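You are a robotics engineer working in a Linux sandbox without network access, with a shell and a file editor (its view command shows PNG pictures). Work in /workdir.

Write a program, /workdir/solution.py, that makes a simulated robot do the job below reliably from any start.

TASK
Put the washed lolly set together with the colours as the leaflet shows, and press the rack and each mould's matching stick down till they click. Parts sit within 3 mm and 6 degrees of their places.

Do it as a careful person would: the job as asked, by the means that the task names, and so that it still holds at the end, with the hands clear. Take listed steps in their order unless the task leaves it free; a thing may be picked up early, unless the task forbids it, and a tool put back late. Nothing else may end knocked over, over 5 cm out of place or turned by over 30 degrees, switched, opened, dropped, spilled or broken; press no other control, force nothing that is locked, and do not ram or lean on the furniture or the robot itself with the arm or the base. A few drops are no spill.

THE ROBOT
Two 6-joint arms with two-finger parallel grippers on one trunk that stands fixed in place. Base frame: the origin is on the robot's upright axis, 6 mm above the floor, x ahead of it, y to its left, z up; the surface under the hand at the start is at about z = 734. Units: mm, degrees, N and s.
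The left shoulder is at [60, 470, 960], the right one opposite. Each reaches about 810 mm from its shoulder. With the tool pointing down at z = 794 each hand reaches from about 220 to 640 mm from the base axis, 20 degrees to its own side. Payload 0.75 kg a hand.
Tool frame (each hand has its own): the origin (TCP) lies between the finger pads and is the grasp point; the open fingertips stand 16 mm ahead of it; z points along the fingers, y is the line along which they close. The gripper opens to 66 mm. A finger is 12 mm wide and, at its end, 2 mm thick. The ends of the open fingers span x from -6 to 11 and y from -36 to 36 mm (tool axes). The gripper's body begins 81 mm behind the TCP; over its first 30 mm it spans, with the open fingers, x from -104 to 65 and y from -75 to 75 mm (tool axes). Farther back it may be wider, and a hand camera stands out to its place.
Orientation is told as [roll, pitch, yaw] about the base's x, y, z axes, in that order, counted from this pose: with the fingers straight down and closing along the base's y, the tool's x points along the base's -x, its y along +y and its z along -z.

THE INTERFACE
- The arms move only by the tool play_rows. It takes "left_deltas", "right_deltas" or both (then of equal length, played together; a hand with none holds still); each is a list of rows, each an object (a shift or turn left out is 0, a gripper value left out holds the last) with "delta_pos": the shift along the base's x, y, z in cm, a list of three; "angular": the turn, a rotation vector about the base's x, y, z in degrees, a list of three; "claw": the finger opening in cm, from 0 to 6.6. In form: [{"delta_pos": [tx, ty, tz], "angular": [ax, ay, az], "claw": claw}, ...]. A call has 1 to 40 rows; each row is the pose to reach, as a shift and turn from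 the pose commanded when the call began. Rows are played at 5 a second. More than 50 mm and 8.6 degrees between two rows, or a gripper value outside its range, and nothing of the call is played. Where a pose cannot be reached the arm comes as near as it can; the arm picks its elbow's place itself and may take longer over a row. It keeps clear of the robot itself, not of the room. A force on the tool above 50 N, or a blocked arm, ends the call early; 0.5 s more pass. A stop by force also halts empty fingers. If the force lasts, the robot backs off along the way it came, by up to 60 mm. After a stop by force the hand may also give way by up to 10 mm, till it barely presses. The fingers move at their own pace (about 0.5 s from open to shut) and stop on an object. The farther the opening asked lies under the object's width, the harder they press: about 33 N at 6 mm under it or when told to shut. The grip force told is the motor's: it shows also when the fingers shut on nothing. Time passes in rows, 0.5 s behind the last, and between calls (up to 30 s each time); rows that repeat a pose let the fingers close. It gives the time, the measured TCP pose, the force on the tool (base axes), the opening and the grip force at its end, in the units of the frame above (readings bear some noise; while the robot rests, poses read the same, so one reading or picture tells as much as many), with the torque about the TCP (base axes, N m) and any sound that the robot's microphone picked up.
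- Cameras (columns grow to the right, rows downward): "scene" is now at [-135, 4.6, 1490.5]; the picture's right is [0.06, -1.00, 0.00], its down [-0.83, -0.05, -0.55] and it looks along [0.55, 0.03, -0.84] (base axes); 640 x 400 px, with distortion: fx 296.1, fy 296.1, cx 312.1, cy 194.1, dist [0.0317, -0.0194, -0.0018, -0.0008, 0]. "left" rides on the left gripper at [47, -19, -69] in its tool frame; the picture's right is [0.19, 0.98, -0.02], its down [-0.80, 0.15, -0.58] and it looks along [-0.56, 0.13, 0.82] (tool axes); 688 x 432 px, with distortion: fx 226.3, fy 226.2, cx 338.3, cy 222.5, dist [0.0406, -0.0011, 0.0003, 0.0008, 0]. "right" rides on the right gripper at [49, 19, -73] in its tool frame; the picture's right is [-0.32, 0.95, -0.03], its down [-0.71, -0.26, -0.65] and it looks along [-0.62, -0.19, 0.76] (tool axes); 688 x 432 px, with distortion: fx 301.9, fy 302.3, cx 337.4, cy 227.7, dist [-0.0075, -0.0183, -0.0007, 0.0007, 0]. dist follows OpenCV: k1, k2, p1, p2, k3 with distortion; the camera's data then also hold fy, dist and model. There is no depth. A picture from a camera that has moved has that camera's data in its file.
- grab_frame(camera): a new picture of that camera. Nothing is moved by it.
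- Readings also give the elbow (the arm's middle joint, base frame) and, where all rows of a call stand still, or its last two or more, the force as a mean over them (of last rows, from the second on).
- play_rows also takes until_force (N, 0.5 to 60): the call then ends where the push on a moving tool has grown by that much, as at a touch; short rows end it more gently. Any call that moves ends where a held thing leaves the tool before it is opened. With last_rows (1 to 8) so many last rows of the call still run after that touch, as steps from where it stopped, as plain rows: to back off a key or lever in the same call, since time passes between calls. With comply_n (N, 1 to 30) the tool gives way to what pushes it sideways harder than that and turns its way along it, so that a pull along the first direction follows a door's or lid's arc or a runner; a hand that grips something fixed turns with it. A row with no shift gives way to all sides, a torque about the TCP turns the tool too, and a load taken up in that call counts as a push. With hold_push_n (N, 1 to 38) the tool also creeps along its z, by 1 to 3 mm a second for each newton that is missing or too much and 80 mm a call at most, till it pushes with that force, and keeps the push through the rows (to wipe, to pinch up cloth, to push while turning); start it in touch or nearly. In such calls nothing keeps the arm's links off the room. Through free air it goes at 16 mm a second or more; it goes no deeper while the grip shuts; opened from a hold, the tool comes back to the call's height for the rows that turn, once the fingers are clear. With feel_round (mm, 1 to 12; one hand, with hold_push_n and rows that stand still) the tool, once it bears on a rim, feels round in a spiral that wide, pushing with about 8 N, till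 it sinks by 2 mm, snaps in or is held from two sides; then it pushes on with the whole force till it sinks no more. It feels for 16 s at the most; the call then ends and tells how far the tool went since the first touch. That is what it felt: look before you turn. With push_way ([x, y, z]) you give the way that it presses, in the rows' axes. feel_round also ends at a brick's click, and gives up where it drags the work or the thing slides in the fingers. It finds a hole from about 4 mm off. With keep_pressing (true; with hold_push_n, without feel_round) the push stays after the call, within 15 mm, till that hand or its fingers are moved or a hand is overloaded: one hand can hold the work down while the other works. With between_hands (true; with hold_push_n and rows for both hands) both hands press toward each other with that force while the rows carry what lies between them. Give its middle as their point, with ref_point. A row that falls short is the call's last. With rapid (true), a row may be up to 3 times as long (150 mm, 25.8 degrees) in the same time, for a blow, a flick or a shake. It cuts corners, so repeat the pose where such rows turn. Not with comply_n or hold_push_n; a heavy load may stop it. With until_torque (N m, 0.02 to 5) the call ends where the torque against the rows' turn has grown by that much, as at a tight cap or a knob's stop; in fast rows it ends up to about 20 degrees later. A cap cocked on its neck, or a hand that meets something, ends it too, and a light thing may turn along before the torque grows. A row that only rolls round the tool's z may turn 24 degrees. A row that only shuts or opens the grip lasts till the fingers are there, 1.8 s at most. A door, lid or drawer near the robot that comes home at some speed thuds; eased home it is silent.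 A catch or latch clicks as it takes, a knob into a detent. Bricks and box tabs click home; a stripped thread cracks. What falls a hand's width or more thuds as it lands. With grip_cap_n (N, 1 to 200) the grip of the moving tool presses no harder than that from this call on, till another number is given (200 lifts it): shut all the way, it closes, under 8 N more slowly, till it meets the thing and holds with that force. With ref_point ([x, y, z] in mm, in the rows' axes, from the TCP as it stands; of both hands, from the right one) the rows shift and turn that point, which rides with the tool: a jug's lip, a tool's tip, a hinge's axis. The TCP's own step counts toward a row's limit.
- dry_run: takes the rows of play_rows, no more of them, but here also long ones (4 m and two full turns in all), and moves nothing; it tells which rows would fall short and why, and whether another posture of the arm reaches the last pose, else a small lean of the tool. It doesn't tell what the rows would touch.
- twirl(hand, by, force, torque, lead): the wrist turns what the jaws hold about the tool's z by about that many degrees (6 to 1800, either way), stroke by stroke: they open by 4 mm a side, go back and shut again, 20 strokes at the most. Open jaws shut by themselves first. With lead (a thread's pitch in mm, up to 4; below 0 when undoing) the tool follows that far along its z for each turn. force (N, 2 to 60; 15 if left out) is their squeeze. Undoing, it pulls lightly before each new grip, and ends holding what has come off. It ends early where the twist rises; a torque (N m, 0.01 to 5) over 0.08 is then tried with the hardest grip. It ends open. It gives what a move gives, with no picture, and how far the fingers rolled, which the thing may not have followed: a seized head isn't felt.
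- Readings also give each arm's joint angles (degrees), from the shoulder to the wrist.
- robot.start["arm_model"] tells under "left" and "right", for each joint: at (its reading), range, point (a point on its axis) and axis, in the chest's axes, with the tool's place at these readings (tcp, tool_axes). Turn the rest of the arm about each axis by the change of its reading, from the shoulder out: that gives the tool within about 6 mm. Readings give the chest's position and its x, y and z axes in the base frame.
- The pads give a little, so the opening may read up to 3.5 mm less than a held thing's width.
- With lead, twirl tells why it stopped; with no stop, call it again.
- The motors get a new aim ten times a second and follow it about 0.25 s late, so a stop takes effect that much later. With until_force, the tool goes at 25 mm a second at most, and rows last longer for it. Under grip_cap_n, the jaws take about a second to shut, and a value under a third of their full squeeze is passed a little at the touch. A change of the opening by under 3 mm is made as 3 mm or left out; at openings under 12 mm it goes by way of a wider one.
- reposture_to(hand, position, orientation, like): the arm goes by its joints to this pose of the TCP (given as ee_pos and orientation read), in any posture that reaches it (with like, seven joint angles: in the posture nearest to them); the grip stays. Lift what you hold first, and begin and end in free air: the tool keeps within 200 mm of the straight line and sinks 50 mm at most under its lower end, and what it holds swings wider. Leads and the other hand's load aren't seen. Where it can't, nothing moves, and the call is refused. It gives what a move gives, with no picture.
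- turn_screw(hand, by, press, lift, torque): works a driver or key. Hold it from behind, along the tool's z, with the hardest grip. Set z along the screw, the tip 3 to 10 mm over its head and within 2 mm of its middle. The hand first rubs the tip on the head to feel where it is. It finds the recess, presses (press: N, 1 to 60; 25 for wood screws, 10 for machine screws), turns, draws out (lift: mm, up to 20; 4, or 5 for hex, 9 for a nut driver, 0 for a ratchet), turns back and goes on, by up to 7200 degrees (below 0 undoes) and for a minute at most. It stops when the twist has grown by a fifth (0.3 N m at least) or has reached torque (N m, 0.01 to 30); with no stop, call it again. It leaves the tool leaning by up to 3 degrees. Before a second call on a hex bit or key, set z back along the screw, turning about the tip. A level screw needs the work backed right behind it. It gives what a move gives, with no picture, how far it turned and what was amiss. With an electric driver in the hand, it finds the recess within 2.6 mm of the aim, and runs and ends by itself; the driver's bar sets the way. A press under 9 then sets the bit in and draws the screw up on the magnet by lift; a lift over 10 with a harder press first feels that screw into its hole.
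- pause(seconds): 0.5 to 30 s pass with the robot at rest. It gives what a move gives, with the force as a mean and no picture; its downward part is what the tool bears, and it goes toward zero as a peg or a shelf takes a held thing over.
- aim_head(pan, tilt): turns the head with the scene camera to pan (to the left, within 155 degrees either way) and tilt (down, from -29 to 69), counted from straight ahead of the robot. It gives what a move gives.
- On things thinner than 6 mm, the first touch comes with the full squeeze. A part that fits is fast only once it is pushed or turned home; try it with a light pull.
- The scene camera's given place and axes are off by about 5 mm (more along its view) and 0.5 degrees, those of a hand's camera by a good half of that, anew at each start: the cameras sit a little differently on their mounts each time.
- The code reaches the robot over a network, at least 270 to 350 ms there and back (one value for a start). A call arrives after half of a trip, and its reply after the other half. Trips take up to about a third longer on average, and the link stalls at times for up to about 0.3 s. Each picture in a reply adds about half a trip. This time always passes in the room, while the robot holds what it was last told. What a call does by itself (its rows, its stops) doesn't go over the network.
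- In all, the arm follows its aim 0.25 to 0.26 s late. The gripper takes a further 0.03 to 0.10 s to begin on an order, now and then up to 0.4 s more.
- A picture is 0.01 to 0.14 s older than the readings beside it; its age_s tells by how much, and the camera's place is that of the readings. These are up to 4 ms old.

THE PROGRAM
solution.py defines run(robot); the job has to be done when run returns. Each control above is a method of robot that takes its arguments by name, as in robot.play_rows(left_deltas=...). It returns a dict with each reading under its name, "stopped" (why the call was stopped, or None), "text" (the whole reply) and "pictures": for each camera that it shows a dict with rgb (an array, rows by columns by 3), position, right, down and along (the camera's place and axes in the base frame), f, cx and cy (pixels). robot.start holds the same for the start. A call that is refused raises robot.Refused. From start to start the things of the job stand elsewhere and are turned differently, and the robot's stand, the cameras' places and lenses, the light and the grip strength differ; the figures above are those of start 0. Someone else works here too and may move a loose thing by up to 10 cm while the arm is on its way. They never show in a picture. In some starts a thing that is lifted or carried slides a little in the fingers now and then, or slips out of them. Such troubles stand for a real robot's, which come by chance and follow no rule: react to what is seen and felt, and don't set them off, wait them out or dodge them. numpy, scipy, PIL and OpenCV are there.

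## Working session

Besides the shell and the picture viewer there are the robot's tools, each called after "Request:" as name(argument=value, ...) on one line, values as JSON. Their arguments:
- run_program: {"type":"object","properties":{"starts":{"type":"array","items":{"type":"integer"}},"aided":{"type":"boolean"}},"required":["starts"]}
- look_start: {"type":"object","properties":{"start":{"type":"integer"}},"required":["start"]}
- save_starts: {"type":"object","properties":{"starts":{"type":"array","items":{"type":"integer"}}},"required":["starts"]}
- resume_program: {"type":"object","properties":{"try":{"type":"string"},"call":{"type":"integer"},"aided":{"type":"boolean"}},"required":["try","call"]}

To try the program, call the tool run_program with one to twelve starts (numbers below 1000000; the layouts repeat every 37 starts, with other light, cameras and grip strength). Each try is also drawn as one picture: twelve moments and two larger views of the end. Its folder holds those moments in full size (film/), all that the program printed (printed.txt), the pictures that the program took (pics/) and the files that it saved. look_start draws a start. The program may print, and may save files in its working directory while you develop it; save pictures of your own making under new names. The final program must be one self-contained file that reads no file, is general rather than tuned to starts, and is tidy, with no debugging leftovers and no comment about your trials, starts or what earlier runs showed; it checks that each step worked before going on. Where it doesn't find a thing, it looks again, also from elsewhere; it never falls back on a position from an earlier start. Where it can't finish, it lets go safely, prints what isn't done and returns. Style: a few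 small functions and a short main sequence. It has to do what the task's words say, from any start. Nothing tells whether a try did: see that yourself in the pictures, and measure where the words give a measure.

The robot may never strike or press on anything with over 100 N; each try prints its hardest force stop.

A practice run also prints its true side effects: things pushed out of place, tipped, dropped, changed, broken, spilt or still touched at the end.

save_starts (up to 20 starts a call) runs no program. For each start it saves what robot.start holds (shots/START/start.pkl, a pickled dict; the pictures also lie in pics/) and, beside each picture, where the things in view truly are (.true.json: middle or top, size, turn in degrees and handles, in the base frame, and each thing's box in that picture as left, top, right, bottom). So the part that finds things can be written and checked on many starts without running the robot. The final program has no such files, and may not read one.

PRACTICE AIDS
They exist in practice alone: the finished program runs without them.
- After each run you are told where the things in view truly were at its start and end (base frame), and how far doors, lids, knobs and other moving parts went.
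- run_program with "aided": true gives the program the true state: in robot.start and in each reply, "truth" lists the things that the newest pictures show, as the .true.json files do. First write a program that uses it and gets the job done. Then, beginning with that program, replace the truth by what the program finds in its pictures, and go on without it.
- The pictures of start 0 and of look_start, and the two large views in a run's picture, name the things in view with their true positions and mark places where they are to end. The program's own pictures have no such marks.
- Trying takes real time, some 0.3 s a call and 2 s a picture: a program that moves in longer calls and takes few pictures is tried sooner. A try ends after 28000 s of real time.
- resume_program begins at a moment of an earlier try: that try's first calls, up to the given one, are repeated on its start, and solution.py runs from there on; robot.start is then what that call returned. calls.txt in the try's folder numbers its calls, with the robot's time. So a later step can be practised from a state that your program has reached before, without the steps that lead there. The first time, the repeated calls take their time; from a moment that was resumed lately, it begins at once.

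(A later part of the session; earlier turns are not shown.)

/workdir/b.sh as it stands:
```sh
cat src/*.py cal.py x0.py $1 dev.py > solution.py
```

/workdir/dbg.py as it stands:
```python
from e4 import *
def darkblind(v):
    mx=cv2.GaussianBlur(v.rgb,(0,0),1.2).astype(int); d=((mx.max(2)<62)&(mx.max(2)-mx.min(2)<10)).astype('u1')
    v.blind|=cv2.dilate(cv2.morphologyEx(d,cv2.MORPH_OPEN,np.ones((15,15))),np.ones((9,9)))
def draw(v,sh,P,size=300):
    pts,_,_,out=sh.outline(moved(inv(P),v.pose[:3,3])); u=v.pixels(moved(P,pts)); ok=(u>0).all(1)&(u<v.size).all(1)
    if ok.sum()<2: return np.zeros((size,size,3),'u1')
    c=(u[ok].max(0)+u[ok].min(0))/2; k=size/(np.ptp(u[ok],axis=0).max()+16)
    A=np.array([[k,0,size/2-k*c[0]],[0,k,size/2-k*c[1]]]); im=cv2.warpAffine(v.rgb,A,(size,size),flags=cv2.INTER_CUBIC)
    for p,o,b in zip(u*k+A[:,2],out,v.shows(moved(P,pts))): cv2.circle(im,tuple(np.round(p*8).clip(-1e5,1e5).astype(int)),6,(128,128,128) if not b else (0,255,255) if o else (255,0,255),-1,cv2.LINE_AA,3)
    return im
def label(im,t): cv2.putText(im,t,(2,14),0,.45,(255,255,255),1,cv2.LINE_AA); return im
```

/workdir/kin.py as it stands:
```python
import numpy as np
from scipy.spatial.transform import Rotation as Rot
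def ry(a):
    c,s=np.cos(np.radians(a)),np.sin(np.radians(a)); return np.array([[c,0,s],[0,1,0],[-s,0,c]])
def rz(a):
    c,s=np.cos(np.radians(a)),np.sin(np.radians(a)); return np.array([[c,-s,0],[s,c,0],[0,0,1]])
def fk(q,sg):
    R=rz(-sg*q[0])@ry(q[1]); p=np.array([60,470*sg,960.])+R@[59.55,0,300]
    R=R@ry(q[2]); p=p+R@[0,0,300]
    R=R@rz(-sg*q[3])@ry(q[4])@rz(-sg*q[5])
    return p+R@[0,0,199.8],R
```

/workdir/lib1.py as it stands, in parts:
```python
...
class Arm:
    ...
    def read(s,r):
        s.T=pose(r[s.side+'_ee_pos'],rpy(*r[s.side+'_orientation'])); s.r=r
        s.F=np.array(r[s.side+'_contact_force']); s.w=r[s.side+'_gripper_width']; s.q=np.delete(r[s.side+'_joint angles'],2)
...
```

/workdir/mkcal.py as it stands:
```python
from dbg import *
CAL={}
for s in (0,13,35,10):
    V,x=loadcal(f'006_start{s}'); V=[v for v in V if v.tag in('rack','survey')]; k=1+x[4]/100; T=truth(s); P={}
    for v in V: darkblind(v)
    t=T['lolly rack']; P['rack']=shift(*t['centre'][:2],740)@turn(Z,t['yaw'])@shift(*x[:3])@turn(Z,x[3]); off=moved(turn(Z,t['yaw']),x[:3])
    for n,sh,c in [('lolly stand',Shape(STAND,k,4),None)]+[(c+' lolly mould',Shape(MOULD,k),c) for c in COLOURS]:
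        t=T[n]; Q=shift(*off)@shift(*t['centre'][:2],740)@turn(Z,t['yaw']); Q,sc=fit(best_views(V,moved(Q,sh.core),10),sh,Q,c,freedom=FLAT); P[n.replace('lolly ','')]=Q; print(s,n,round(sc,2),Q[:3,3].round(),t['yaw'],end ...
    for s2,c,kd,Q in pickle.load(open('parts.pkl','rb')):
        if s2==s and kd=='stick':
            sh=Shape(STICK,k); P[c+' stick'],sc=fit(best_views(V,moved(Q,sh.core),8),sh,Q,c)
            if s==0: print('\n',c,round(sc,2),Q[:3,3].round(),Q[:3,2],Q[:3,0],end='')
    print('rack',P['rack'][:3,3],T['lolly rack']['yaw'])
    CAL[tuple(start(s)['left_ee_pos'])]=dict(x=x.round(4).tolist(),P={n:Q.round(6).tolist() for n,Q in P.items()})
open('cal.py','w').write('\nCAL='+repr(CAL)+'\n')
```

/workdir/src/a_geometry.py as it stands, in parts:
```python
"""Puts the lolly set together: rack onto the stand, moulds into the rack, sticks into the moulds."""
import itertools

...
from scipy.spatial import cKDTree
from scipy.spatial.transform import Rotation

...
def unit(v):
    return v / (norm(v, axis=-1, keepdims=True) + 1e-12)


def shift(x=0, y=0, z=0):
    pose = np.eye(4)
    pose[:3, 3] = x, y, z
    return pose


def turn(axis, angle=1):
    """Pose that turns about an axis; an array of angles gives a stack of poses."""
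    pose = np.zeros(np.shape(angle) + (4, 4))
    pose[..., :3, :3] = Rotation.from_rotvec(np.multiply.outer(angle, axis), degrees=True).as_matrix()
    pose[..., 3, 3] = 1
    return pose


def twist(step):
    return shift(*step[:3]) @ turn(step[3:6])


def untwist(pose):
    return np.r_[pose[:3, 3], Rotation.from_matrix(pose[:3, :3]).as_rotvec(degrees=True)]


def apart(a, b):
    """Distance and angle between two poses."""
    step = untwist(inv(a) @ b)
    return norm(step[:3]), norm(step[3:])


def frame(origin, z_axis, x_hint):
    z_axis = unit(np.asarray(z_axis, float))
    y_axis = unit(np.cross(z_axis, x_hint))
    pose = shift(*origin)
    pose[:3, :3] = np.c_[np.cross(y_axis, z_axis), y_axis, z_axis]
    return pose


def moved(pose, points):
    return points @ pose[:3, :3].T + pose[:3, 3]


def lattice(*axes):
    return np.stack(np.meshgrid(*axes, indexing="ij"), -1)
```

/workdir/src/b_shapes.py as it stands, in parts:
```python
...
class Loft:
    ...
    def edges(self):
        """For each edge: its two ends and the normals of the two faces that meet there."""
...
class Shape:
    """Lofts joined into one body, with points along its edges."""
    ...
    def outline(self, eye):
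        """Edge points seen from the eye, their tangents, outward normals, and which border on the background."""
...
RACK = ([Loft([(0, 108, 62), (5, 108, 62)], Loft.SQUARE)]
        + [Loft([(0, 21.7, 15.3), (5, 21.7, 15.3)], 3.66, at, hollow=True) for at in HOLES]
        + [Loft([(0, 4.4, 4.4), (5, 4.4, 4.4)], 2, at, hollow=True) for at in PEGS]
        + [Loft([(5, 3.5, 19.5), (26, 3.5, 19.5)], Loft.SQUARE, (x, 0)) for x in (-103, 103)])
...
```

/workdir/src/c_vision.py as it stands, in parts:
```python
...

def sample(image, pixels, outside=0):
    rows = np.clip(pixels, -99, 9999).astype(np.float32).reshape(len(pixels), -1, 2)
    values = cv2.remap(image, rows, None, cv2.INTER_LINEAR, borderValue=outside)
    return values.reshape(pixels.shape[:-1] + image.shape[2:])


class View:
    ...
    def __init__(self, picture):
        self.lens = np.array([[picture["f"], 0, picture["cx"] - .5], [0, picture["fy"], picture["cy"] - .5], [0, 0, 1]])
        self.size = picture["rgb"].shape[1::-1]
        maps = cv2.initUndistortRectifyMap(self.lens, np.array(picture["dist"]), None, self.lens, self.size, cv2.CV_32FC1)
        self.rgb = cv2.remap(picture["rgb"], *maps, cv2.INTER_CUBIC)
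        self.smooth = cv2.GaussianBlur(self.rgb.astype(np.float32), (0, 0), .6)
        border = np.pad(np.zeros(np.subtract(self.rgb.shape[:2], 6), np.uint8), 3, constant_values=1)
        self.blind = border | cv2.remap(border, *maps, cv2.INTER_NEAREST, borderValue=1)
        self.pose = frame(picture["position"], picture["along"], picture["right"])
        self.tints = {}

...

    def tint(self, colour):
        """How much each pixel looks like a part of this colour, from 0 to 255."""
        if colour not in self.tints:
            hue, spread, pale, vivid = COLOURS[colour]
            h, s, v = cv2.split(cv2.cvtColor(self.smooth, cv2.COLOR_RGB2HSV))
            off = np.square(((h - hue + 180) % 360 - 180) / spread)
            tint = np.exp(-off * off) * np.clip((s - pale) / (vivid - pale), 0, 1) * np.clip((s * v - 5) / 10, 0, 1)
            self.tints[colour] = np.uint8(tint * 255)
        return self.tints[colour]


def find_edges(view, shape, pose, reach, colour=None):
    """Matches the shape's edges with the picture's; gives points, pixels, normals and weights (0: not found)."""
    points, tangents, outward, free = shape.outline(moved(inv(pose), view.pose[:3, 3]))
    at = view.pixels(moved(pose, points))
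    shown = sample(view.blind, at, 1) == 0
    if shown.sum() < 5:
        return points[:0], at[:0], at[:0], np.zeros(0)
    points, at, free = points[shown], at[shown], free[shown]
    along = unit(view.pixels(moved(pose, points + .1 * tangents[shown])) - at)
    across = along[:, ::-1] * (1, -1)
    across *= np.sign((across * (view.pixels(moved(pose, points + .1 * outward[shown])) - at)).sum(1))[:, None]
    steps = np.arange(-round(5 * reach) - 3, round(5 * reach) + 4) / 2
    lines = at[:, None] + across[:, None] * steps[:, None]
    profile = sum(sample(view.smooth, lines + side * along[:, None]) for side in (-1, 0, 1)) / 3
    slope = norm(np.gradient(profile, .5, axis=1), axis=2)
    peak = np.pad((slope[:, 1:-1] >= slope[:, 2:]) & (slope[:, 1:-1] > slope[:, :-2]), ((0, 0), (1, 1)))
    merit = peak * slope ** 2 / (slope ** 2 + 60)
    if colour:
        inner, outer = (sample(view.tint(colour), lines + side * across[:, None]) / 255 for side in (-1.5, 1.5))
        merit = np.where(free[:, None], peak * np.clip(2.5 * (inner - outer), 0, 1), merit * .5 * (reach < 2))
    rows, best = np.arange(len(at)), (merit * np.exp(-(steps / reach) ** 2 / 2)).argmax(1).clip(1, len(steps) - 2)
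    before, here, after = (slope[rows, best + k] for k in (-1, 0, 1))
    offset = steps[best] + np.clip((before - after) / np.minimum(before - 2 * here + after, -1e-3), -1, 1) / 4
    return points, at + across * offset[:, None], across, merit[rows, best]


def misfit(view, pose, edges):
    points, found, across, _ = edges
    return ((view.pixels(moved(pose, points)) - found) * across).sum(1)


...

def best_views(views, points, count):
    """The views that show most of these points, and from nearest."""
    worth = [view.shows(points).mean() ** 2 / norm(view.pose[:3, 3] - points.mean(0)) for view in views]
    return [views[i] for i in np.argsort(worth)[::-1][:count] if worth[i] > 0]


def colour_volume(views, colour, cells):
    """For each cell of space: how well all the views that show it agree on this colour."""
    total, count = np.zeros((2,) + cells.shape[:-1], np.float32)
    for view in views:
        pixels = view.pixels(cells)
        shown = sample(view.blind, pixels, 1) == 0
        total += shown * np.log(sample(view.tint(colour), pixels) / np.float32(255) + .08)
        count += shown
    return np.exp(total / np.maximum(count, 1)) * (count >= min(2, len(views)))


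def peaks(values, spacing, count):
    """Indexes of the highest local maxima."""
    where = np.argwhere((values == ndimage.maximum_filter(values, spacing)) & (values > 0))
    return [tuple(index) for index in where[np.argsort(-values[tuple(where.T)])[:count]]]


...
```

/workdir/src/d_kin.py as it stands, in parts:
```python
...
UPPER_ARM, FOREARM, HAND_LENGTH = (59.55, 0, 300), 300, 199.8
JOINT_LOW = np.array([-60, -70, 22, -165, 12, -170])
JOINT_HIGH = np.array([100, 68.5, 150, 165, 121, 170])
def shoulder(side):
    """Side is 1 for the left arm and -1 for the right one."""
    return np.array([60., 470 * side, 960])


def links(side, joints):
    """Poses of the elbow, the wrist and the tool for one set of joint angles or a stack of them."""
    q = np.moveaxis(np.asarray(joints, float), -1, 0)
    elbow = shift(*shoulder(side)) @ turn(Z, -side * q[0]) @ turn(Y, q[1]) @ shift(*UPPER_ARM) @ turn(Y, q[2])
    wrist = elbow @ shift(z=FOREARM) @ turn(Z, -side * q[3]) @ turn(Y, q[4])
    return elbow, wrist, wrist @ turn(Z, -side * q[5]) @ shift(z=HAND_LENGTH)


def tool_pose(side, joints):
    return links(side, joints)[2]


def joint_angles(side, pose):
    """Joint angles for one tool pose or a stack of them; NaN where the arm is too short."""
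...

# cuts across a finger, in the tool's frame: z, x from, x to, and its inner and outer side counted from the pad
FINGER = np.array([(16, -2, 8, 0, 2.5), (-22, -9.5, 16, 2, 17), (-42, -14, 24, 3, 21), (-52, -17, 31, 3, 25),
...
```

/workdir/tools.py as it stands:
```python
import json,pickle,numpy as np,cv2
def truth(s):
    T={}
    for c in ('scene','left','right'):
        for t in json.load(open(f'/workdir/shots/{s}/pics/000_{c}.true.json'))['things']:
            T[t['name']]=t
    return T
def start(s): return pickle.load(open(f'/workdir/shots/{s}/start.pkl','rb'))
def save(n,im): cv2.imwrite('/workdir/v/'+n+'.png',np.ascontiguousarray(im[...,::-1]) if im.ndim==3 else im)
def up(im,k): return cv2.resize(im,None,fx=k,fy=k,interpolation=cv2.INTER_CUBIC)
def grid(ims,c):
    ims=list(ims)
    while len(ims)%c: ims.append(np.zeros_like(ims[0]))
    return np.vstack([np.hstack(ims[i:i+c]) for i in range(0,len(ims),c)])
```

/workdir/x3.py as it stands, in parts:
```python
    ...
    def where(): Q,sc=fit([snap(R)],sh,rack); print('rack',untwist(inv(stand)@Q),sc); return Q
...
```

```bash
cd /workdir && cat > t1.py <<'E'
from tools import *
ims=[]
for s in (0,13,35,10):
    import glob
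    f=sorted(glob.glob(f'runs/006_start{s}/pics/*scene.png'))
    ims+=[cv2.imread(f[-1])[...,::-1]]
save('p',grid(ims,2))
E
python t1.py
```

```text
(no output)
```

View /workdir/v/p.png

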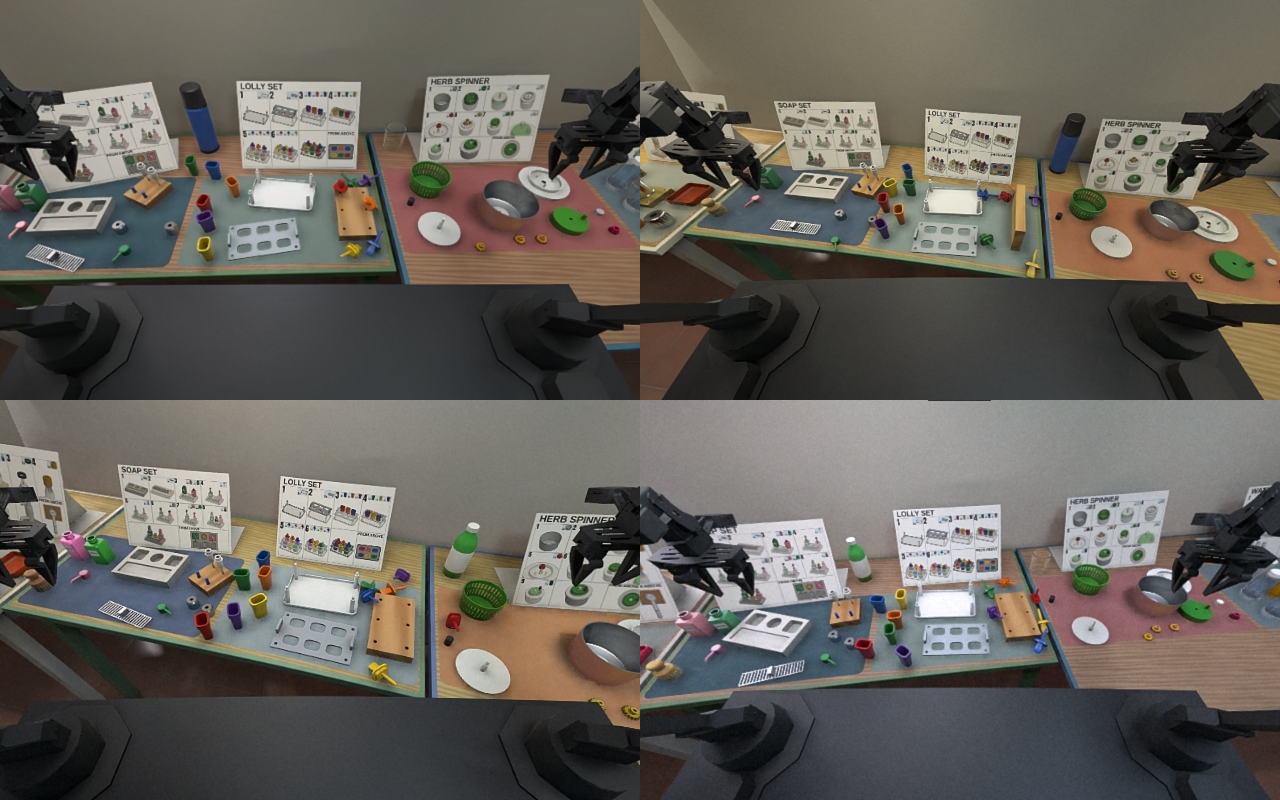

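```bash
cd /workdir && mkdir -p old && cp -r src old/src1 && mv e[0-9]*.py x[0-9].py lib[01].py vis[01].py kin.py mkcal.py cal.py dbg.py *.pkl old/ && python - <<'E'
s=open('src/c_vision.py').read()
a=s.index('def sample('); b=s.index('    def tint(')
s=s[:a]+'''def sample(image, pixels):
    rows = np.clip(pixels, -99, 9999).astype(np.float32).reshape(len(pixels), -1, 2)
    return cv2.remap(image, rows, None, cv2.INTER_LINEAR).reshape(pixels.shape[:-1] + image.shape[2:])


def blur(image, sigma):
    return cv2.GaussianBlur(image, (0, 0), sigma)


class View:
    """An undistorted picture with its camera's pose; `free` tells for each pixel how deep the sight is open."""

    def __init__(self, picture):
        self.lens = np.array([[picture["f"], 0, picture["cx"] - .5], [0, picture["fy"], picture["cy"] - .5], [0, 0, 1]])
        size = picture["rgb"].shape[1::-1]
        maps = cv2.initUndistortRectifyMap(self.lens, np.array(picture["dist"]), None, self.lens, size, cv2.CV_32FC1)
        self.image = blur(cv2.remap(picture["rgb"], *maps, cv2.INTER_CUBIC).astype(np.float32), .6)
        inside = np.pad(np.full(np.subtract(size[::-1], 6), 3000, np.uint16), 3)
        self.free = np.minimum(inside, cv2.remap(inside, *maps, cv2.INTER_NEAREST))
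        self.pose = frame(picture["position"], picture["along"], picture["right"])
        self.tints = {}

    def depths(self, points):
        return (points - self.pose[:3, 3]) @ self.pose[:3, 2]

    def pixels(self, points):
        seen = moved(inv(self.pose), points) @ self.lens.T
        return np.where(seen[..., 2:] > 1, seen[..., :2] / np.maximum(seen[..., 2:], 1), -99)

    def shows(self, points):
        return sample(self.free, self.pixels(points)) > np.abs(self.depths(points))

    def behind(self, bodies):
        """The same view with the sight barred by these convex bodies, each given by points."""
        view = copy.copy(self)
        view.free = self.free.copy()
        bodies = [body[self.depths(body) > 8] for body in bodies]
        for body in sorted(filter(len, bodies), key=lambda body: -self.depths(body).min()):
            hull, depth = cv2.convexHull(np.int32(self.pixels(body).round())), int(self.depths(body).min())
            cv2.polylines(cv2.fillConvexPoly(view.free, hull, depth), [hull], True, depth, 5)
        view.free = np.minimum(view.free, self.free)
        return view

'''+s[b:]
s=s.replace('self.smooth','self.image').replace('view.smooth','view.image')
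s=s.replace('''    at = view.pixels(moved(pose, points))
    shown = sample(view.blind, at, 1) == 0
''','''    at, shown = view.pixels(moved(pose, points)), view.shows(moved(pose, points))
''')
s=s.replace('''        pixels = view.pixels(cells)
        shown = sample(view.blind, pixels, 1) == 0
''','''        pixels = view.pixels(cells)
        shown = sample(view.free, pixels) > np.abs(view.depths(cells))
''')
a=s.index('FREE = '); b=s.index('def best_views')
s=s[:a]+'''# how far a fit may shift and turn a pose along and about its axes
FREE = np.array([12., 12, 12, 12, 12, 12])
FLAT = np.array([12, 12, 1e-3, 1e-3, 1e-3, 12])
NUDGES = np.vstack([np.zeros(6), np.eye(6) / 100])


def fit(views, shape, pose, colour=None, reaches=(5, 3, 2, 1.4, 1, 1), freedom=FREE, axes=None):
    """Draws the pose onto the pictures' edges; also gives the share of the visible edges that then match."""
    axes = pose @ shift(*shape.middle) if axes is None else axes
    offset, change = inv(axes) @ pose, np.zeros(6)
    for reach in reaches:
        matches = [(view, find_edges(view, shape, pose, reach, colour)) for view in views]
        weight = np.concatenate([[]] + [edges[3] for _, edges in matches])
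        if weight.sum() < 10:
            return pose, 0.0
        errors = np.array([np.concatenate([misfit(view, nudged, edges) for view, edges in matches])
                           for nudged in axes @ twist(change + NUDGES) @ offset])
        slopes, step, stiffness = (errors[1:] - errors[0]) * 100, np.zeros(6), np.diag((3 * reach / freedom) ** 2)
        for _ in range(5):
            left = errors[0] + step @ slopes
            pull = slopes * weight / (1 + (left / (.5 * reach)) ** 2)
            step = -np.linalg.solve(pull @ slopes.T + stiffness, pull @ errors[0] + stiffness @ change)
        change += step
        pose = axes @ twist(change) @ offset
    return pose, float(np.mean((np.abs(left) < 1.2 * reach) & (weight > .12)))


'''+s[b:]
s+='''# the stretch of the table that is mapped: its corner, the size of a cell, and the number of cells along x and y
MAP_CORNER, MAP_CELL, MAP_SIZE = (180, -600), 3, (216, 400)


def from_above(view, image, level):
    """What an image of this view shows on the level plane at this height."""
    to = inv(view.pose)
    warp = view.lens @ np.c_[to[:3, :2] * MAP_CELL, moved(to, np.r_[MAP_CORNER, level])]
    return cv2.warpPerspective(image, warp, MAP_SIZE, flags=cv2.INTER_LINEAR | cv2.WARP_INVERSE_MAP)


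def open_sight(view):
    return np.float32(cv2.erode(view.free, np.ones((11, 11))) > 2000)


def flat_guesses(views, shape, level, count):
    """Upright poses at which the shape's low edges run along edges of the pictures."""
    field = 0
    for view in views:
        dy, dx = np.gradient(blur(from_above(view, np.log(view.image + 12), level + 6), .7), axis=(0, 1))
        grain = ((dx + 1j * dy) ** 2).sum(2)
        field = field + grain / (np.abs(grain) + .002) * from_above(view, open_sight(view), level + 6)
    field = np.fft.fft2(ndimage.gaussian_filter(field, 1))
    low = shape.wanted & (shape.points[:, 2] < 17) & (np.abs(shape.tangents[:, 2]) < .1)
    turns, scores = turn(Z, np.arange(0, 180, 3)), []
    for pose in turns:
        stamp = np.zeros_like(field)
        columns, rows, _ = np.rint(moved(pose, shape.points[low]) / MAP_CELL).astype(int).T
        np.add.at(stamp, (rows, columns), -(moved(pose, shape.tangents[low]) @ (1, 1j, 0)) ** 2)
        scores.append(np.fft.ifft2(field * np.fft.fft2(stamp).conj()).real)
    best = np.argmax(scores, 0)
    return [shift(*MAP_CORNER, level) @ shift(MAP_CELL * column, MAP_CELL * row) @ turns[best[row, column]]
            for row, column in peaks(np.max(scores, 0), 11, count)]


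def find_flat(views, shape, level, freedom=FLAT):
    """Pose and match of the rack or the stand where it lies flat at this height."""
    fits = [fit(best_views(views, moved(guess, shape.core), 6), shape, guess, freedom=freedom)
            for guess in flat_guesses(views, shape, level, 4)]
    return max(fits, key=lambda found: found[1])


def texture(view):
    """Features of each pixel that change little with the camera and its exposure, and a last one that counts it."""
    r, g, b = cv2.split(np.log(view.image + 12))
    image = np.dstack([(r + g + b) / 5, (r - b) * .7, (g - (r + b) / 2) * .8])
    edge = np.sqrt(sum((slope ** 2).sum(2) for slope in np.gradient(blur(image, .8), axis=(0, 1))))
    edge /= blur(edge, 3) + .006
    band = blur(image, 1.3) - blur(image, 3)
    band /= np.sqrt(blur((band ** 2).sum(2), 3) + .012 ** 2)[..., None]
    features = band[..., 0], band[..., 1] - .6 * band[..., 2], 1.5 * (blur(edge, .8) - blur(edge, 3)), 1 + 0 * edge
    return np.dstack(features) * open_sight(view)[..., None]


def relief(views, table):
    """Points in space on whose look the views agree: the edges and marks of all that stands on the table."""
    textures, levels = [texture(view) for view in views], np.arange(table - 9, table + 240, MAP_CELL)
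    agreement, count = np.zeros((2, len(levels)) + MAP_SIZE[::-1], np.float32)
    for i, level in enumerate(levels):
        total, squares = np.zeros((2,) + MAP_SIZE[::-1] + (4,), np.float32)
        for view, features in zip(views, textures):
            if view.pose[2, 3] > level + 40:
                seen = from_above(view, features, level)
                total += seen
                cv2.accumulateSquare(seen, squares)
        count[i] = total[..., 3]
        agreement[i] = (total ** 2 - squares) @ np.float32([1, 1, 1, 0]) / (count[i] * (count[i] - 1) + 20)
    agreement = ndimage.gaussian_filter(agreement, (.6, 1.2, 1.2))
    best = (agreement == ndimage.maximum_filter(agreement, (7, 1, 1))) & (agreement > .25)
    best &= agreement > .75 * ndimage.maximum_filter(agreement, (15, 5, 5))
    points = np.argwhere(best)[:, ::-1] * MAP_CELL + np.r_[MAP_CORNER, levels[0]]
    return points[unrivalled(views, points, agreement[best] * np.sqrt(count[best]))]


def unrivalled(views, points, strength):
    """Which points are seen often, and mostly with no far stronger one on the same line of sight."""
    beaten, seen = np.zeros((2, len(points)))
    for view in views:
        shown, strongest = view.shows(points), np.zeros(view.free.shape, np.float32)
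        columns, rows = view.pixels(points[shown]).round().astype(int).T
        np.maximum.at(strongest, (rows, columns), strength[shown])
        beaten[shown] += strength[shown] < .7 * cv2.dilate(strongest, np.ones((5, 5)))[rows, columns]
        seen += shown
    return (beaten < .4 * seen) & (seen >= 4)


'''
open('src/c_vision.py','w').write(s)
s=open('src/a_geometry.py').read()
s=s.replace('import itertools','import copy\nimport itertools')
s=s.replace('''def twist(step):
    return shift(*step[:3]) @ turn(step[3:6])
''','''def twist(step):
    """Pose for a shift and a rotation vector, or a stack of poses for many."""
    step = np.asarray(step, float)
    pose = np.zeros(step.shape[:-1] + (4, 4))
    pose[..., :3, :3] = Rotation.from_rotvec(step[..., 3:], degrees=True).as_matrix()
    pose[..., :3, 3], pose[..., 3, 3] = step[..., :3], 1
    return pose
''')
a=s.index('def turn('); b=s.index('def twist(')
s=s[:a]+'''def turn(axis, angle):
    return twist(np.multiply.outer(angle, np.r_[0, 0, 0, axis]))


'''+s[b:]
s=s.replace('''def moved(pose, points):
    return points @ pose[:3, :3].T + pose[:3, 3]
''','''def moved(pose, points):
    """The points carried by a pose, or by each of a stack of poses."""
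    origin = pose[:3, 3] if pose.ndim == 2 else pose[..., None, :3, 3]
    return points @ np.swapaxes(pose[..., :3, :3], -1, -2) + origin


def combined(*stacks):
    """All products of one pose from each stack."""
    poses = np.eye(4)[None]
    for stack in stacks:
        poses = (poses[:, None] @ np.reshape(stack, (1, -1, 4, 4))).reshape(-1, 4, 4)
    return poses
''')
open('src/a_geometry.py','w').write(s)
E
cat > off.py <<'E'
import pickle,sys,glob,os,time
from tools import *
for f in sorted(glob.glob('/workdir/src/*.py')): exec(compile(open(f).read(),f,'exec'))
np.set_printoptions(precision=2,suppress=True,linewidth=220)
def rgb(v): return np.uint8(v.image.clip(0,255))
def draw(v,sh,P,size=300,pad=16):
    pts,_,_,out=sh.outline(moved(inv(P),v.pose[:3,3])); u=v.pixels(moved(P,pts)); ok=(u>0).all(1)&(u<v.free.shape[::-1]).all(1)
    if ok.sum()<2: return np.zeros((size,size,3),'u1')
    c=(u[ok].max(0)+u[ok].min(0))/2; k=size/(np.ptp(u[ok],axis=0).max()+pad)
    A=np.array([[k,0,size/2-k*c[0]],[0,k,size/2-k*c[1]]]); im=cv2.warpAffine(rgb(v),A,(size,size),flags=cv2.INTER_CUBIC)
    for p,o,b in zip(u*k+A[:,2],out,v.shows(moved(P,pts))): cv2.circle(im,tuple(np.round(p*8).clip(-1e5,1e5).astype(int)),6,(128,128,128) if not b else (0,255,255) if o else (255,0,255),-1,cv2.LINE_AA,3)
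    return im
def label(im,t): cv2.putText(im,t,(2,14),0,.45,(255,255,255),1,cv2.LINE_AA); return im
E
cat > t1.py <<'E'
from off import *
sh=Shape(RACK,1,4)
for s in range(37):
    v=View(start(s)['pictures']['scene']); t=time.time(); G=flat_guesses([v],sh,738,4); T=truth(s).get('lolly rack')
    F=[fit([v],sh,g,freedom=np.array([30,30,60,1e-3,1e-3,12])) for g in G]
    print(s,[(int(norm(g[:2,3]-T['centre'][:2])) if T else -1,round(f[1],2)) for g,f in zip(G,F)],round(time.time()-t,1))
E
python t1.py
```

```text
0 [(6, 0.99), (59, 0.69), (60, 0.58), (51, 0.59)] 0.3
1 [(6, 0.99), (65, 0.72), (64, 0.64), (268, 0.58)] 0.2
2 [(3, 1.0), (65, 0.67), (57, 0.59), (54, 0.64)] 0.2
3 [(11, 0.99), (59, 0.59), (69, 0.67), (50, 0.66)] 0.2
4 [(2, 1.0), (201, 0.59), (55, 0.57), (255, 0.53)] 0.2
5 [(4, 0.98), (63, 0.76), (60, 0.63), (220, 0.59)] 0.2
6 [(2, 0.98), (307, 0.66), (477, 0.63), (58, 0.71)] 0.2
7 [(17, 0.98), (63, 0.69), (66, 0.6), (75, 0.58)] 0.2
8 [(12, 0.99), (62, 0.67), (65, 0.7), (212, 0.58)] 0.2
9 [(10, 0.94), (269, 0.64), (68, 0.64), (421, 0.65)] 0.2
10 [(10, 0.98), (63, 0.7), (60, 0.7), (70, 0.68)] 0.2
11 [(9, 0.99), (53, 0.68), (68, 0.68), (437, 0.66)] 0.2
12 [(1, 0.99), (56, 0.66), (61, 0.75), (262, 0.58)] 0.2
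13 [(3, 0.99), (66, 0.66), (60, 0.7), (59, 0.63)] 0.2
14 [(5, 0.97), (63, 0.64), (249, 0.48), (57, 0.66)] 0.2
15 [(9, 0.97), (222, 0.48), (65, 0.61), (55, 0.69)] 0.2
16 [(6, 0.99), (58, 0.61), (62, 0.69), (51, 0.63)] 0.2
17 [(8, 0.98), (435, 0.66), (52, 0.65), (68, 0.67)] 0.2
18 [(11, 0.98), (61, 0.63), (690, 0.56), (66, 0.7)] 0.2
19 [(7, 1.0), (63, 0.6), (54, 0.62), (217, 0.57)] 0.2
20 [(6, 1.0), (250, 0.6), (241, 0.63), (68, 0.74)] 0.2
21 [(9, 0.99), (209, 0.6), (65, 0.67), (255, 0.66)] 0.2
22 [(7, 0.99), (65, 0.66), (64, 0.68), (566, 0.59)] 0.2
23 [(5, 0.99), (62, 0.67), (65, 0.72), (272, 0.58)] 0.2
24 [(5, 0.99), (57, 0.71), (64, 0.76), (62, 0.6)] 0.2
25 [(8, 0.97), (173, 0.5), (65, 0.54), (51, 0.56)] 0.2
26 [(22, 0.99), (63, 0.68), (66, 0.66), (39, 0.68)] 0.2
27 [(16, 0.99), (261, 0.64), (271, 0.54), (50, 0.62)] 0.2
28 [(12, 0.99), (67, 0.62), (52, 0.63), (276, 0.5)] 0.2
29 [(4, 0.99), (58, 0.67), (65, 0.6), (64, 0.61)] 0.2
30 [(10, 0.99), (62, 0.55), (61, 0.69), (67, 0.63)] 0.2
31 [(3, 0.99), (58, 0.61), (59, 0.65), (462, 0.66)] 0.2
32 [(7, 0.98), (67, 0.67), (54, 0.73), (241, 0.64)] 0.2
33 [(9, 0.98), (185, 0.57), (195, 0.52), (186, 0.48)] 0.2
34 [(7, 0.97), (658, 0.57), (688, 0.6), (59, 0.64)] 0.2
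35 [(5, 0.99), (351, 0.63), (410, 0.65), (479, 0.61)] 0.2
36 [(5, 0.99), (63, 0.69), (240, 0.53), (53, 0.62)] 0.2
```

```bash
cd /workdir && python - <<'E'
s=open('src/d_kin.py').read()
a=s.index('# cuts across a finger')
s=s[:a].rstrip()+'''


def leeway(joints):
    """How many degrees the joints keep from their limits; negative where the pose is out of reach."""
    return np.nan_to_num(np.minimum(joints - JOINT_LOW, JOINT_HIGH - joints).min(-1), nan=-1)


PAD, FINGERTIP = 3, 16  # x of the pads' middle and z of their ends, in the tool's frame
# cuts across a finger: z, x from, x to, and its inner and outer side counted from the pad
FINGER = np.array([(16, -2, 8, 0, 2.5), (-22, -9.5, 16, 2, 17), (-42, -14, 24, 3, 21), (-52, -17, 31, 3, 25),
                   (-68, -16, 20, 3, 27)])
# balls (x, y, z, radius) that fill the hand behind its fingers
PALM = np.array([(4, y, -88, 25) for y in (-58, -29, 0, 29, 58)] + [(52, y, -83, 18) for y in (-18, 18)]
                + [(-92, y, -116, 29) for y in (-10, 10)]
                + [(-55, 0, -120, 26), (0, 0, -125, 42), (0, 0, -165, 38), (0, 0, -200, 42)], float)
BALL = unit(lattice(*[(-1, -.3, .3, 1)] * 3).reshape(-1, 3))


def finger_bodies(width):
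    """Corners of the convex pieces of both fingers at this opening."""
    return np.array([[(x, side * (width / 2 + y), cut[0]) for cut in cuts for x in cut[1:3] for y in cut[3:]]
                     for cuts in zip(FINGER, FINGER[1:]) for side in (-1, 1)])


def hand_balls(width):
    """Balls that fill the whole hand at this opening, or at each of many."""
    balls = []
    for z in (14.5, 10, 4, -3, -12, -23, -37, -52):
        x0, x1, inner, outer = (np.interp(-z, -FINGER[:, 0], column) for column in FINGER.T[1:])
        radius = (outer - inner) / 2
        balls += [(x, inner + radius, z, radius) for x in np.linspace(x0 + radius, x1 - radius, 3 if z > 0 else 2)]
    finger = balls + np.multiply.outer(width, [(0, .5, 0, 0)])
    return np.concatenate([finger, finger * (1, -1, 1, 1), PALM + 0 * finger[..., :1, :]], -2)


def moved_balls(pose, balls):
    centres = moved(pose, balls[..., :3])
    return np.concatenate([centres, balls[..., 3:] + 0 * centres[..., :1]], -1)


def gap_between(balls, others):
    """Least gap between one set of balls, or each of many sets, and another set."""
    gaps = cdist(balls[..., :3].reshape(-1, 3), others[:, :3]) - others[:, 3]
    return (gaps.min(1).reshape(balls.shape[:-1]) - balls[..., 3]).min(-1)


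# ---------------------------------------------------------------- moving an arm


'''
open('src/d_kin.py','w').write(s)
s=open('src/a_geometry.py').read()
s=s.replace('from scipy.spatial.transform','from scipy.spatial.distance import cdist\nfrom scipy.spatial.transform')
open('src/a_geometry.py','w').write(s)
E
cat > src/e_arm.py <<'E'
class Mishap(Exception):
    """A step did not work out."""


def eased(rows):
    return (1 - np.cos(np.arange(1, rows + 1) / rows * np.pi)) / 2


def between(start, end, shares):
    """Poses at these shares of the straight way from one pose to another."""
    return start @ twist(np.outer(shares, untwist(inv(start) @ end)))


class Arm:
    """One arm. Its readings are off by constant errors, and its joints trail their aim by the friction's play."""

    STIFFNESS = np.array([2500, 4800, 4200, 1000, 1500, 500])  # N mm for a degree of each joint

    def __init__(self, robot, name):
        self.robot, self.name, self.side = robot, name, 1 if name == "left" else -1
        self.errors = np.zeros((3, 6))  # of the joints, of the camera's mount, of the arm's foot
        self.trail, self.falling = np.zeros(6), np.zeros(6, bool)
        self.other = self.load = self.hold = None  # hold is the pose of the load in the tool's frame
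        self.clicks = 0
        self.note(robot.start)
        self.mount = inv(self.read) @ View(robot.start["pictures"][name]).pose
        self.rest = frame((310, 470 * self.side, 1060), -Z, -X)
        self.aim, self.claw = self.read, self.width

    def note(self, reply):
        self.read = shift(*reply[self.name + "_ee_pos"])
        self.read[:3, :3] = Rotation.from_euler("xyz", reply[self.name + "_orientation"], True).as_matrix() * (-1, 1, -1)
        self.width, self.force = reply[self.name + "_gripper_width"], np.array(reply[self.name + "_contact_force"])
        self.joints = joint_angles(self.side, self.read)
        self.clicks += "snap" in reply.get("text", "")
        if self.load:
            self.load.pose = self.pose @ self.hold

    def foot(self):
        return shift(*shoulder(self.side)) @ twist(self.errors[2]) @ shift(*-shoulder(self.side))

    def joints_for(self, pose):
        return joint_angles(self.side, inv(self.foot()) @ pose) - self.errors[0]

    def pose_for(self, joints):
        return self.foot() @ tool_pose(self.side, joints + self.errors[0])

    def eye_for(self, joints):
        return self.pose_for(joints) @ self.mount @ twist(self.errors[1])

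    @property
    def pose(self):
        return self.pose_for(self.joints)

    def balls(self, joints=None, width=None):
        """Balls that fill the arm as it stands, or at other joint angles and openings."""
        joints = self.joints if joints is None else joints
        elbow, _, tool = (self.foot() @ link for link in links(self.side, joints + self.errors[0]))
        forearm = moved_balls(elbow, np.array([(0, 0, z, 38.) for z in range(0, FOREARM, 45)]))
        upper_arm = forearm[..., :1, :] + np.c_[.2:1:.2] * (np.r_[shoulder(self.side), 55] - forearm[..., :1, :])
        hand = moved_balls(tool, hand_balls(max(self.width, self.claw) if width is None else width))
        return np.concatenate([hand, forearm, upper_arm], -2)

    def bodies(self):
        return [ball[:3] + ball[3] * BALL for ball in self.balls()]

    def look(self):
        return self.aligned(self.picture())

    def picture(self):
        view = View(self.robot.grab_frame(camera=self.name)["pictures"][self.name]).behind(self.other.bodies())
        view.joints, view.width = joint_angles(self.side, view.pose @ inv(self.mount)), self.width
        return view

    def aligned(self, view):
        """A picture of this hand with the camera's true pose and the fingers masked."""
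        view.pose = self.eye_for(view.joints)
        return view.behind(moved(self.pose_for(view.joints), finger_bodies(view.width)))

    def play(self, aims):
        """Commands these poses, with more between them where a row would be too long."""
        counts = [int(np.divide(apart(*pair), (46, 8)).max()) + 1 for pair in zip([self.aim, *aims], aims)]
        aims = np.concatenate([between(start, end, np.arange(1, count + 1) / count)
                               for start, end, count in zip([self.aim, *aims], aims, counts)])
        for part in np.array_split(aims, (len(aims) + 39) // 40):
            rows = [{"delta_pos": list((aim - self.aim)[:3, 3] / 10), "angular": list(untwist(aim @ inv(self.aim))[3:]),
                     "claw": self.claw / 10} for aim in part]
            reply = self.robot.play_rows(**{self.name + "_deltas": rows})
            self.note(reply)
            self.aim = part[-1]
            if reply["stopped"] or "out of reach" in reply["text"]:
                self.aim = self.read
                raise Mishap(f"the {self.name} arm stopped: {reply['stopped'] or 'out of reach'}")

    def slack(self, joints):
        """How far each joint's aim has to turn back before the joint follows."""
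        reach = norm((links(self.side, joints)[1][:3, 3] - shoulder(self.side))[:2])
        return np.array([.22, .0046 * reach, .85, .2, .4, .15])

    def follow(self, path, touching=False):
        """Moves through these joint angles, aiming beyond them by what each joint trails."""
        if np.isnan(path).any():
            raise Mishap(f"the {self.name} arm is too short")
        aims, last = [], self.joints
        for joints in path:
            going = np.abs(joints - last) > .03
            self.falling, last = np.where(going, joints < last, self.falling), np.where(going, joints, last)
            aims.append(joints - self.trail - self.falling * self.slack(joints))
        self.play(tool_pose(self.side, aims + aims[-1:]))
        if not touching:
            self.trail += self.joints - path[-1]

    def swing(self, route):
        """Moves along a route of joint angles at a steady pace of the tool."""
        poses = tool_pose(self.side, route)
        rows = np.cumsum([0] + [np.divide(apart(*pair), (26, 4.6)).max() + 1e-3 for pair in zip(poses, poses[1:])])
        self.follow(np.array([np.interp(rows[-1] * eased(int(rows[-1]) + 2), rows, angles) for angles in route.T]).T)

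    def slide(self, goal, pace=12, touching=False):
        """Moves the tool straight to a pose, by about `pace` mm a row."""
        rows = int(np.multiply(apart(self.pose, goal), (1, 4)).max() / pace) + 1
        self.follow(self.joints_for(between(self.pose, goal, eased(rows))), touching)

    def settle(self, goal, within, point=np.eye(4)):
        """Nudges the joints until a point that rides with the tool is at its goal; shuns turning stiff joints back."""
        def error(joints):
            pose = self.pose_for(joints) @ point
            return np.r_[(pose - goal)[:3, 3], untwist(pose @ inv(goal))[3:]] / within

        for _ in range(8):
            joints, miss = self.joints, error(self.joints)
            if norm(miss) < 1:
                return
            slopes = np.array([error(joints + nudge) - miss for nudge in NUDGES[1:]]) * 100
            cost = np.full(6, .5)
            for _ in range(3):
                step = -np.linalg.solve(slopes @ slopes.T + np.diag(cost), slopes @ miss)
                cost[((step < 0) != self.falling) & (np.abs(step) < .2 * self.slack(joints))] = 1e4
            self.follow([joints + .85 * step])

    def press(self, forces):
        """Presses straight down, harder and harder until a click, and eases off; tells whether it clicked."""
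        start, clicks = self.aim, self.clicks
        lever = (tool_pose(self.side, self.joints + NUDGES[1:]) - self.read)[:, 2, 3] / np.radians(.01)
        for force in forces:
            self.play([tool_pose(self.side, joint_angles(self.side, start) - lever * force / self.STIFFNESS)] * 2)
            if self.clicks > clicks:
                break
        self.play([start])
        return self.clicks > clicks

    def grip(self, claw):
        self.claw = min(claw, 66)
        self.play([self.aim] * 2)


# ---------------------------------------------------------------- what stands on the table, and ways around it


E
cat > src/f_bench.py <<'E'
class Part:
    def __init__(self, name, lofts, scale, colour=None, seen_above=-np.inf):
        self.name, self.colour, self.shape = name, colour, Shape(lofts, scale, seen_above)
        self.pose = None

    def points(self):
        return moved(self.pose, self.shape.points)


class Bench:
    """The arms, the parts of the set, the table's height, and points on everything else that stands there."""

    DECK = np.array([200, 900, 833])  # upper front corner of the robot's own body

    def __init__(self, robot):
        self.robot, self.arms = robot, (Arm(robot, "left"), Arm(robot, "right"))
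        self.arms[0].other, self.arms[1].other = self.arms[::-1]
        self.table, self.scale, self.parts = 738, 1.0, []
        unseen = lattice(np.arange(240, 800, 15.), np.arange(-700, 700, 15.), [self.table + 110]).reshape(-1, 3)
        self.clutter = cKDTree(unseen + np.outer((unseen[:, 0] - 640).clip(0, 60), 2.5 * Z))

    def overview(self):
        view = View(self.robot.grab_frame(camera="scene")["pictures"]["scene"])
        return view.behind(self.arms[0].bodies() + self.arms[1].bodies())

    def gaps(self, balls, without=()):
        """For each set of balls: its least gap to the table, the robot's body and the parts, and that to the clutter."""
        centres, radii = balls[..., :3], balls[..., 3]
        parts = [part.points() for part in self.parts if part.pose is not None and part not in without]
        known = cKDTree(np.concatenate([[Z]] + parts)).query(centres, distance_upper_bound=80)[0]
        known = np.min([known, centres[..., 2] - self.table, norm((centres - self.DECK).clip(0), axis=-1) - 25], 0)
        return (known - radii).min(-1), (self.clutter.query(centres, distance_upper_bound=80)[0] - radii).min(-1)


def route_gaps(bench, arm, route):
    """Least gap of the arm and its load to anything, at each step of a route."""
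    balls = arm.balls(route)
    if arm.load:
        core = arm.load.shape.core
        balls = np.concatenate([balls, moved_balls(arm.pose_for(route) @ arm.hold, np.insert(core, 3, 2, 1))], 1)
    return np.min([*bench.gaps(balls, [arm.load]), gap_between(balls, arm.other.balls()) - 10], 0)


def clear_route(bench, arm, goal):
    """Joint angles on the way to the goal, raised in the middle as far as needed; None if that finds no way."""
    share = np.linspace(0, 1, 31)
    for lift in (0, 5, 10, 18, 28, 40):
        route = arm.joints + np.outer(eased(31), goal - arm.joints)
        route[0] = arm.joints
        route[:, 1] = np.maximum(route[:, 1] - lift * np.sin(np.pi * share), JOINT_LOW[1])
        gaps = route_gaps(bench, arm, route)
        if (gaps > np.min([15 + 0 * share, gaps[0] - 2 + 20 * share, gaps[-1] - 2 + 20 * share[::-1]], 0)).all():
            return route


def travel(bench, arm, pose):
    """Takes the tool through free air to a pose; the other arm makes way if it has to and is empty."""
    route = clear_route(bench, arm, arm.joints_for(pose))
    if route is None or gap_between(arm.balls(route[-1]), arm.other.balls()) < 15:
        way = None if arm.other.load else clear_route(bench, arm.other, arm.other.joints_for(arm.other.rest))
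        if way is not None:
            arm.other.swing(way)
            route = clear_route(bench, arm, arm.joints_for(pose))
    if route is None:
        raise Mishap(f"the {arm.name} arm finds no free way")
    arm.swing(route)


# ---------------------------------------------------------------- looking

SIGHTS = combined(turn(Z, np.arange(0, 360, 30)), turn(Y, [168, 152, 136, 120]), turn(Z, np.arange(0, 360, 30)))


def viewpoints(bench, arm, target, distance, sights=SIGHTS):
    """Joint angles in free air at which the camera sees the target beside its fingers, and the lines of sight."""
    poses = shift(*target) @ sights @ shift(z=-distance) @ turn(Y, 22) @ shift(*-arm.mount[:3, 3])
    joints = arm.joints_for(poses)
    good = leeway(joints) > 6
    if good.any():
        good[good] = np.minimum(*bench.gaps(arm.balls(joints[good], 66))) > 22
    return joints[good], sights[good, :3, 2]


def look_around(bench, arm, target, distance, count):
    """Views of a place from different sides, as far as the arm finds any."""
    (joints, lines), views = viewpoints(bench, arm, target, distance), []
    arm.claw = 66
    while len(joints) and len(views) < count:
        best = np.argmin(norm(joints - arm.joints, axis=1))
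        travel(bench, arm, arm.pose_for(joints[best]))
        views.append(arm.look())
        fresh = lines @ lines[best] < np.cos(np.radians(33))
        joints, lines = joints[fresh], lines[fresh]
    return views


def varied_pictures(bench, arm, target, count):
    """Pictures of a place in postures that differ much, taken in the order that turns the wrist least."""
    joints = viewpoints(bench, arm, target, 275)[0]
    joints = joints[(leeway(joints) > 12) & (np.abs(joints[:, 5] - 50) < 110) & (np.abs(joints[:, 3]) < 70)]
    spread, chosen = joints / joints.std(0), [0]
    while len(chosen) <= count:
        chosen.append(cdist(spread, spread[chosen[1:] or chosen]).min(1).argmax())
    for goal in sorted(joints[chosen[1:]], key=lambda angles: angles[5]):
        travel(bench, arm, arm.pose_for(goal))
        yield arm.picture()


def survey_pictures(bench, arm):
    """Pictures from a zigzag path over this arm's half of the table."""
    for i, x in enumerate([*range(260, 661, 80), *range(660, 259, -80)]):
        place = shift(x, arm.side * ((370 if i < 6 else 130) + 55 * (-1) ** i), bench.table)
        heading = np.degrees(np.arctan2(*(place[:3, 3] - shoulder(arm.side))[1::-1]))
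        poses = place @ turn(Z, heading) @ turn(Y, np.arange(180, 120, -5)) @ turn(Z, .7 * heading) @ shift(z=-235)
        travel(bench, arm, poses[np.argmax(leeway(arm.joints_for(poses)) > 8)])
        yield arm.picture()


def rack_sightings(bench, arm, pictures, rack):
    """Joint angles, and the pose before the camera that a rack of the usual size would have, for each picture of it."""
    shape = Shape(RACK, seen_above=4)
    for view in map(arm.aligned, pictures):
        if view.shows(moved(rack, shape.core)).mean() > .8:
            guess = min(flat_guesses([view], shape, bench.table, 1), key=lambda pose: apart(pose, rack)[0])
            pose, match = fit([view], shape, nearest_turn(guess, rack), None, (8, 5, 3, 2, 1.4, 1, 1), 3 * FREE)
            if match > .8 and apart(pose, rack)[0] < 70:
                yield view.joints, inv(view.pose) @ pose


def nearest_turn(pose, other):
    """The pose or its half turn, whichever lies nearer to the other; all parts look the same both ways."""
    return pose if pose[:3, 0] @ other[:3, 0] > 0 else pose @ turn(Z, 180)


def calibrate(bench, sightings, rack):
    """Finds the arms' errors, the set's scale and the rack's pose that make all sightings of the rack agree."""
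    usual = np.tile([1, 1, 1, 3, 2, 3, 2, 2, 4, .2, .2, .2, 2.5, 2.5, .5, .3, .3, .01], 2)

    def misses(values):
        pose, misses = rack @ shift(*values[:3]) @ turn(Z, values[3]), []
        for arm, errors, seen in zip(bench.arms, values[5:].reshape(2, 3, 6), sightings):
            arm.errors, (joints, poses) = errors, map(np.array, zip(*seen))
            poses[:, :3, 3] *= 1 + values[4] / 100
            misses += [untwist(miss) * (5, 5, 5, 20, 20, 20) for miss in inv(pose) @ arm.eye_for(joints) @ poses]
        return np.ravel(misses)

    values = least_squares(lambda values: np.r_[misses(values), values[5:] / usual], np.zeros(41), loss="soft_l1",
                           f_scale=3).x
    print('CAL', [len(s) for s in sightings], misses(values).reshape(-1, 6).std(0), values[:5])  # dev
    if misses(values).std() > 4:
        raise Mishap("the pictures of the rack don't agree")
    bench.scale, bench.table = 1 + values[4] / 100, rack[2, 3] + values[2]


def take_bearings(bench):
    """Calibrates both arms on the rack; gives views of the whole table."""
    for arm in bench.arms:
        travel(bench, arm, arm.rest)
    rack, match = find_flat([bench.overview()], Shape(RACK, seen_above=4), bench.table, FLAT + (20, 20, 60, 0, 0, 0))
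    if match < .85:
        raise Mishap("the rack is not in sight")
    rack[2, 3] = bench.table
    pictures, sightings = [], []
    for arm in bench.arms:
        pictures.append([*survey_pictures(bench, arm), *varied_pictures(bench, arm, rack[:3, 3], 8)])
        sightings.append(list(rack_sightings(bench, arm, pictures[-1], rack)))
        travel(bench, arm, arm.rest)
    if min(map(len, sightings)) < 6:
        raise Mishap("the hands' cameras don't make out the rack")
    calibrate(bench, sightings, rack)
    return [arm.aligned(view) for arm, views in zip(bench.arms, pictures) for view in views]


E
cat > src/z_main.py <<'E'
def run(robot):
    bench = Bench(robot)
    views = take_bearings(bench)
    for arm in bench.arms:
        for y in (-60, 60):
            travel(bench, arm, frame((470, 150 * arm.side + y, 960), (1, -.15 * arm.side, -1), -Z))
            views.append(arm.look())
        travel(bench, arm, arm.rest)
    dump('look', bench=bench, views=views, scene=bench.overview())
E
cat > dev.py <<'E'

# ---- development harness
import pickle as _pk, sys as _sys, time as _time, traceback as _tb, zlib as _zl
class Recorder:
    def __init__(s,robot):
        s._r=robot; s.start=robot.start; s.Refused=robot.Refused; s.f=open('rec.pkl','wb'); s.n=0; s.t=0; s.truth={}; s._put('start',{},robot.start)
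    def _put(s,name,kw,r):
        if isinstance(r,dict):
            s.t=r.get('t',s.t)
            for t in r.get('truth',[]): s.truth[t['name']]=t
            r=dict(r); r['pictures']={c:{k:v for k,v in p.items() if k!='rgb'} for c,p in r['pictures'].items()}
        _pk.dump((name,kw,r,s.n),s.f); s.f.flush()
    def __getattr__(s,name):
        def call(**kw):
            s.n+=1
            try: r=getattr(s._r,name)(**kw)
            except s.Refused as e:
                s._put(name,kw,str(e)); print('REFUSED',name,e); raise
            s._put(name,kw,r)
            if name not in('grab_frame','dry_run'):
                extra=[l for l in r['text'].split('\n') if not l.startswith(('left_','right_','chest','head','t:')) and 'joints allow' not in l]
                if extra or r['stopped']: print(f'   [{s.n} t{s.t}]',r['stopped'],extra)
            return r
        return call
class _P(_pk.Pickler):
    def persistent_id(s,o):
        if isinstance(o,Recorder): return ('robot',)
        if isinstance(o,type) and o.__name__ in ('View','Arm','Bench','Part','Shape','Loft','Kind'): return ('class',o.__name__)
        if isinstance(o,np.ndarray) and o.size>200000 and o.shape[1:2] in((688,),(640,)):
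            return ('png',o.dtype.str,cv2.imencode('.png',np.uint16(o*4+.5) if o.dtype==np.float32 else o)[1].tobytes())
def dump(name,**kw):
    with open(name+'.pkl','wb') as f: _P(f).dump(kw)
_run=run
def run(robot):
    global REC
    np.set_printoptions(precision=2,suppress=True,linewidth=200)
    out=_sys.stdout; _sys.stdout=open('log.txt','w',buffering=1); t=_time.time(); c=_time.process_time()
    REC=Recorder(robot)
    try: _run(REC)
    except Exception: _tb.print_exc(file=_sys.stdout); print('CRASH',_tb.format_exc()[-300:],file=out)
    finally: _sys.stdout.close(); _sys.stdout=out
    print('real %.0f cpu %.0f'%(_time.time()-t,_time.process_time()-c), open('log.txt').read()[-150:].split('\n')[-2:])
E
cat >> off.py <<'E'
class _U(pickle.Unpickler):
    def persistent_load(s,p):
        if p[0]=='robot': return None
        if p[0]=='class': return globals()[p[1]]
        a=cv2.imdecode(np.frombuffer(p[2],'u1'),-1); return np.float32(a)/4 if 'f' in p[1] else a
def load(run,name): return _U(open(f'/workdir/runs/{run}/{name}.pkl','rb')).load()
def recs(run):
    f=open(f'/workdir/runs/{run}/rec.pkl','rb')
    while 1:
        try: yield pickle.load(f)
        except EOFError: break
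E
echo 'cat src/*.py dev.py > solution.py' > b.sh; sh b.sh; df -h /workdir | tail -1; python -c "import solution"
```

```text
/dev/vda        252G  2.4G   79G   3% /
```

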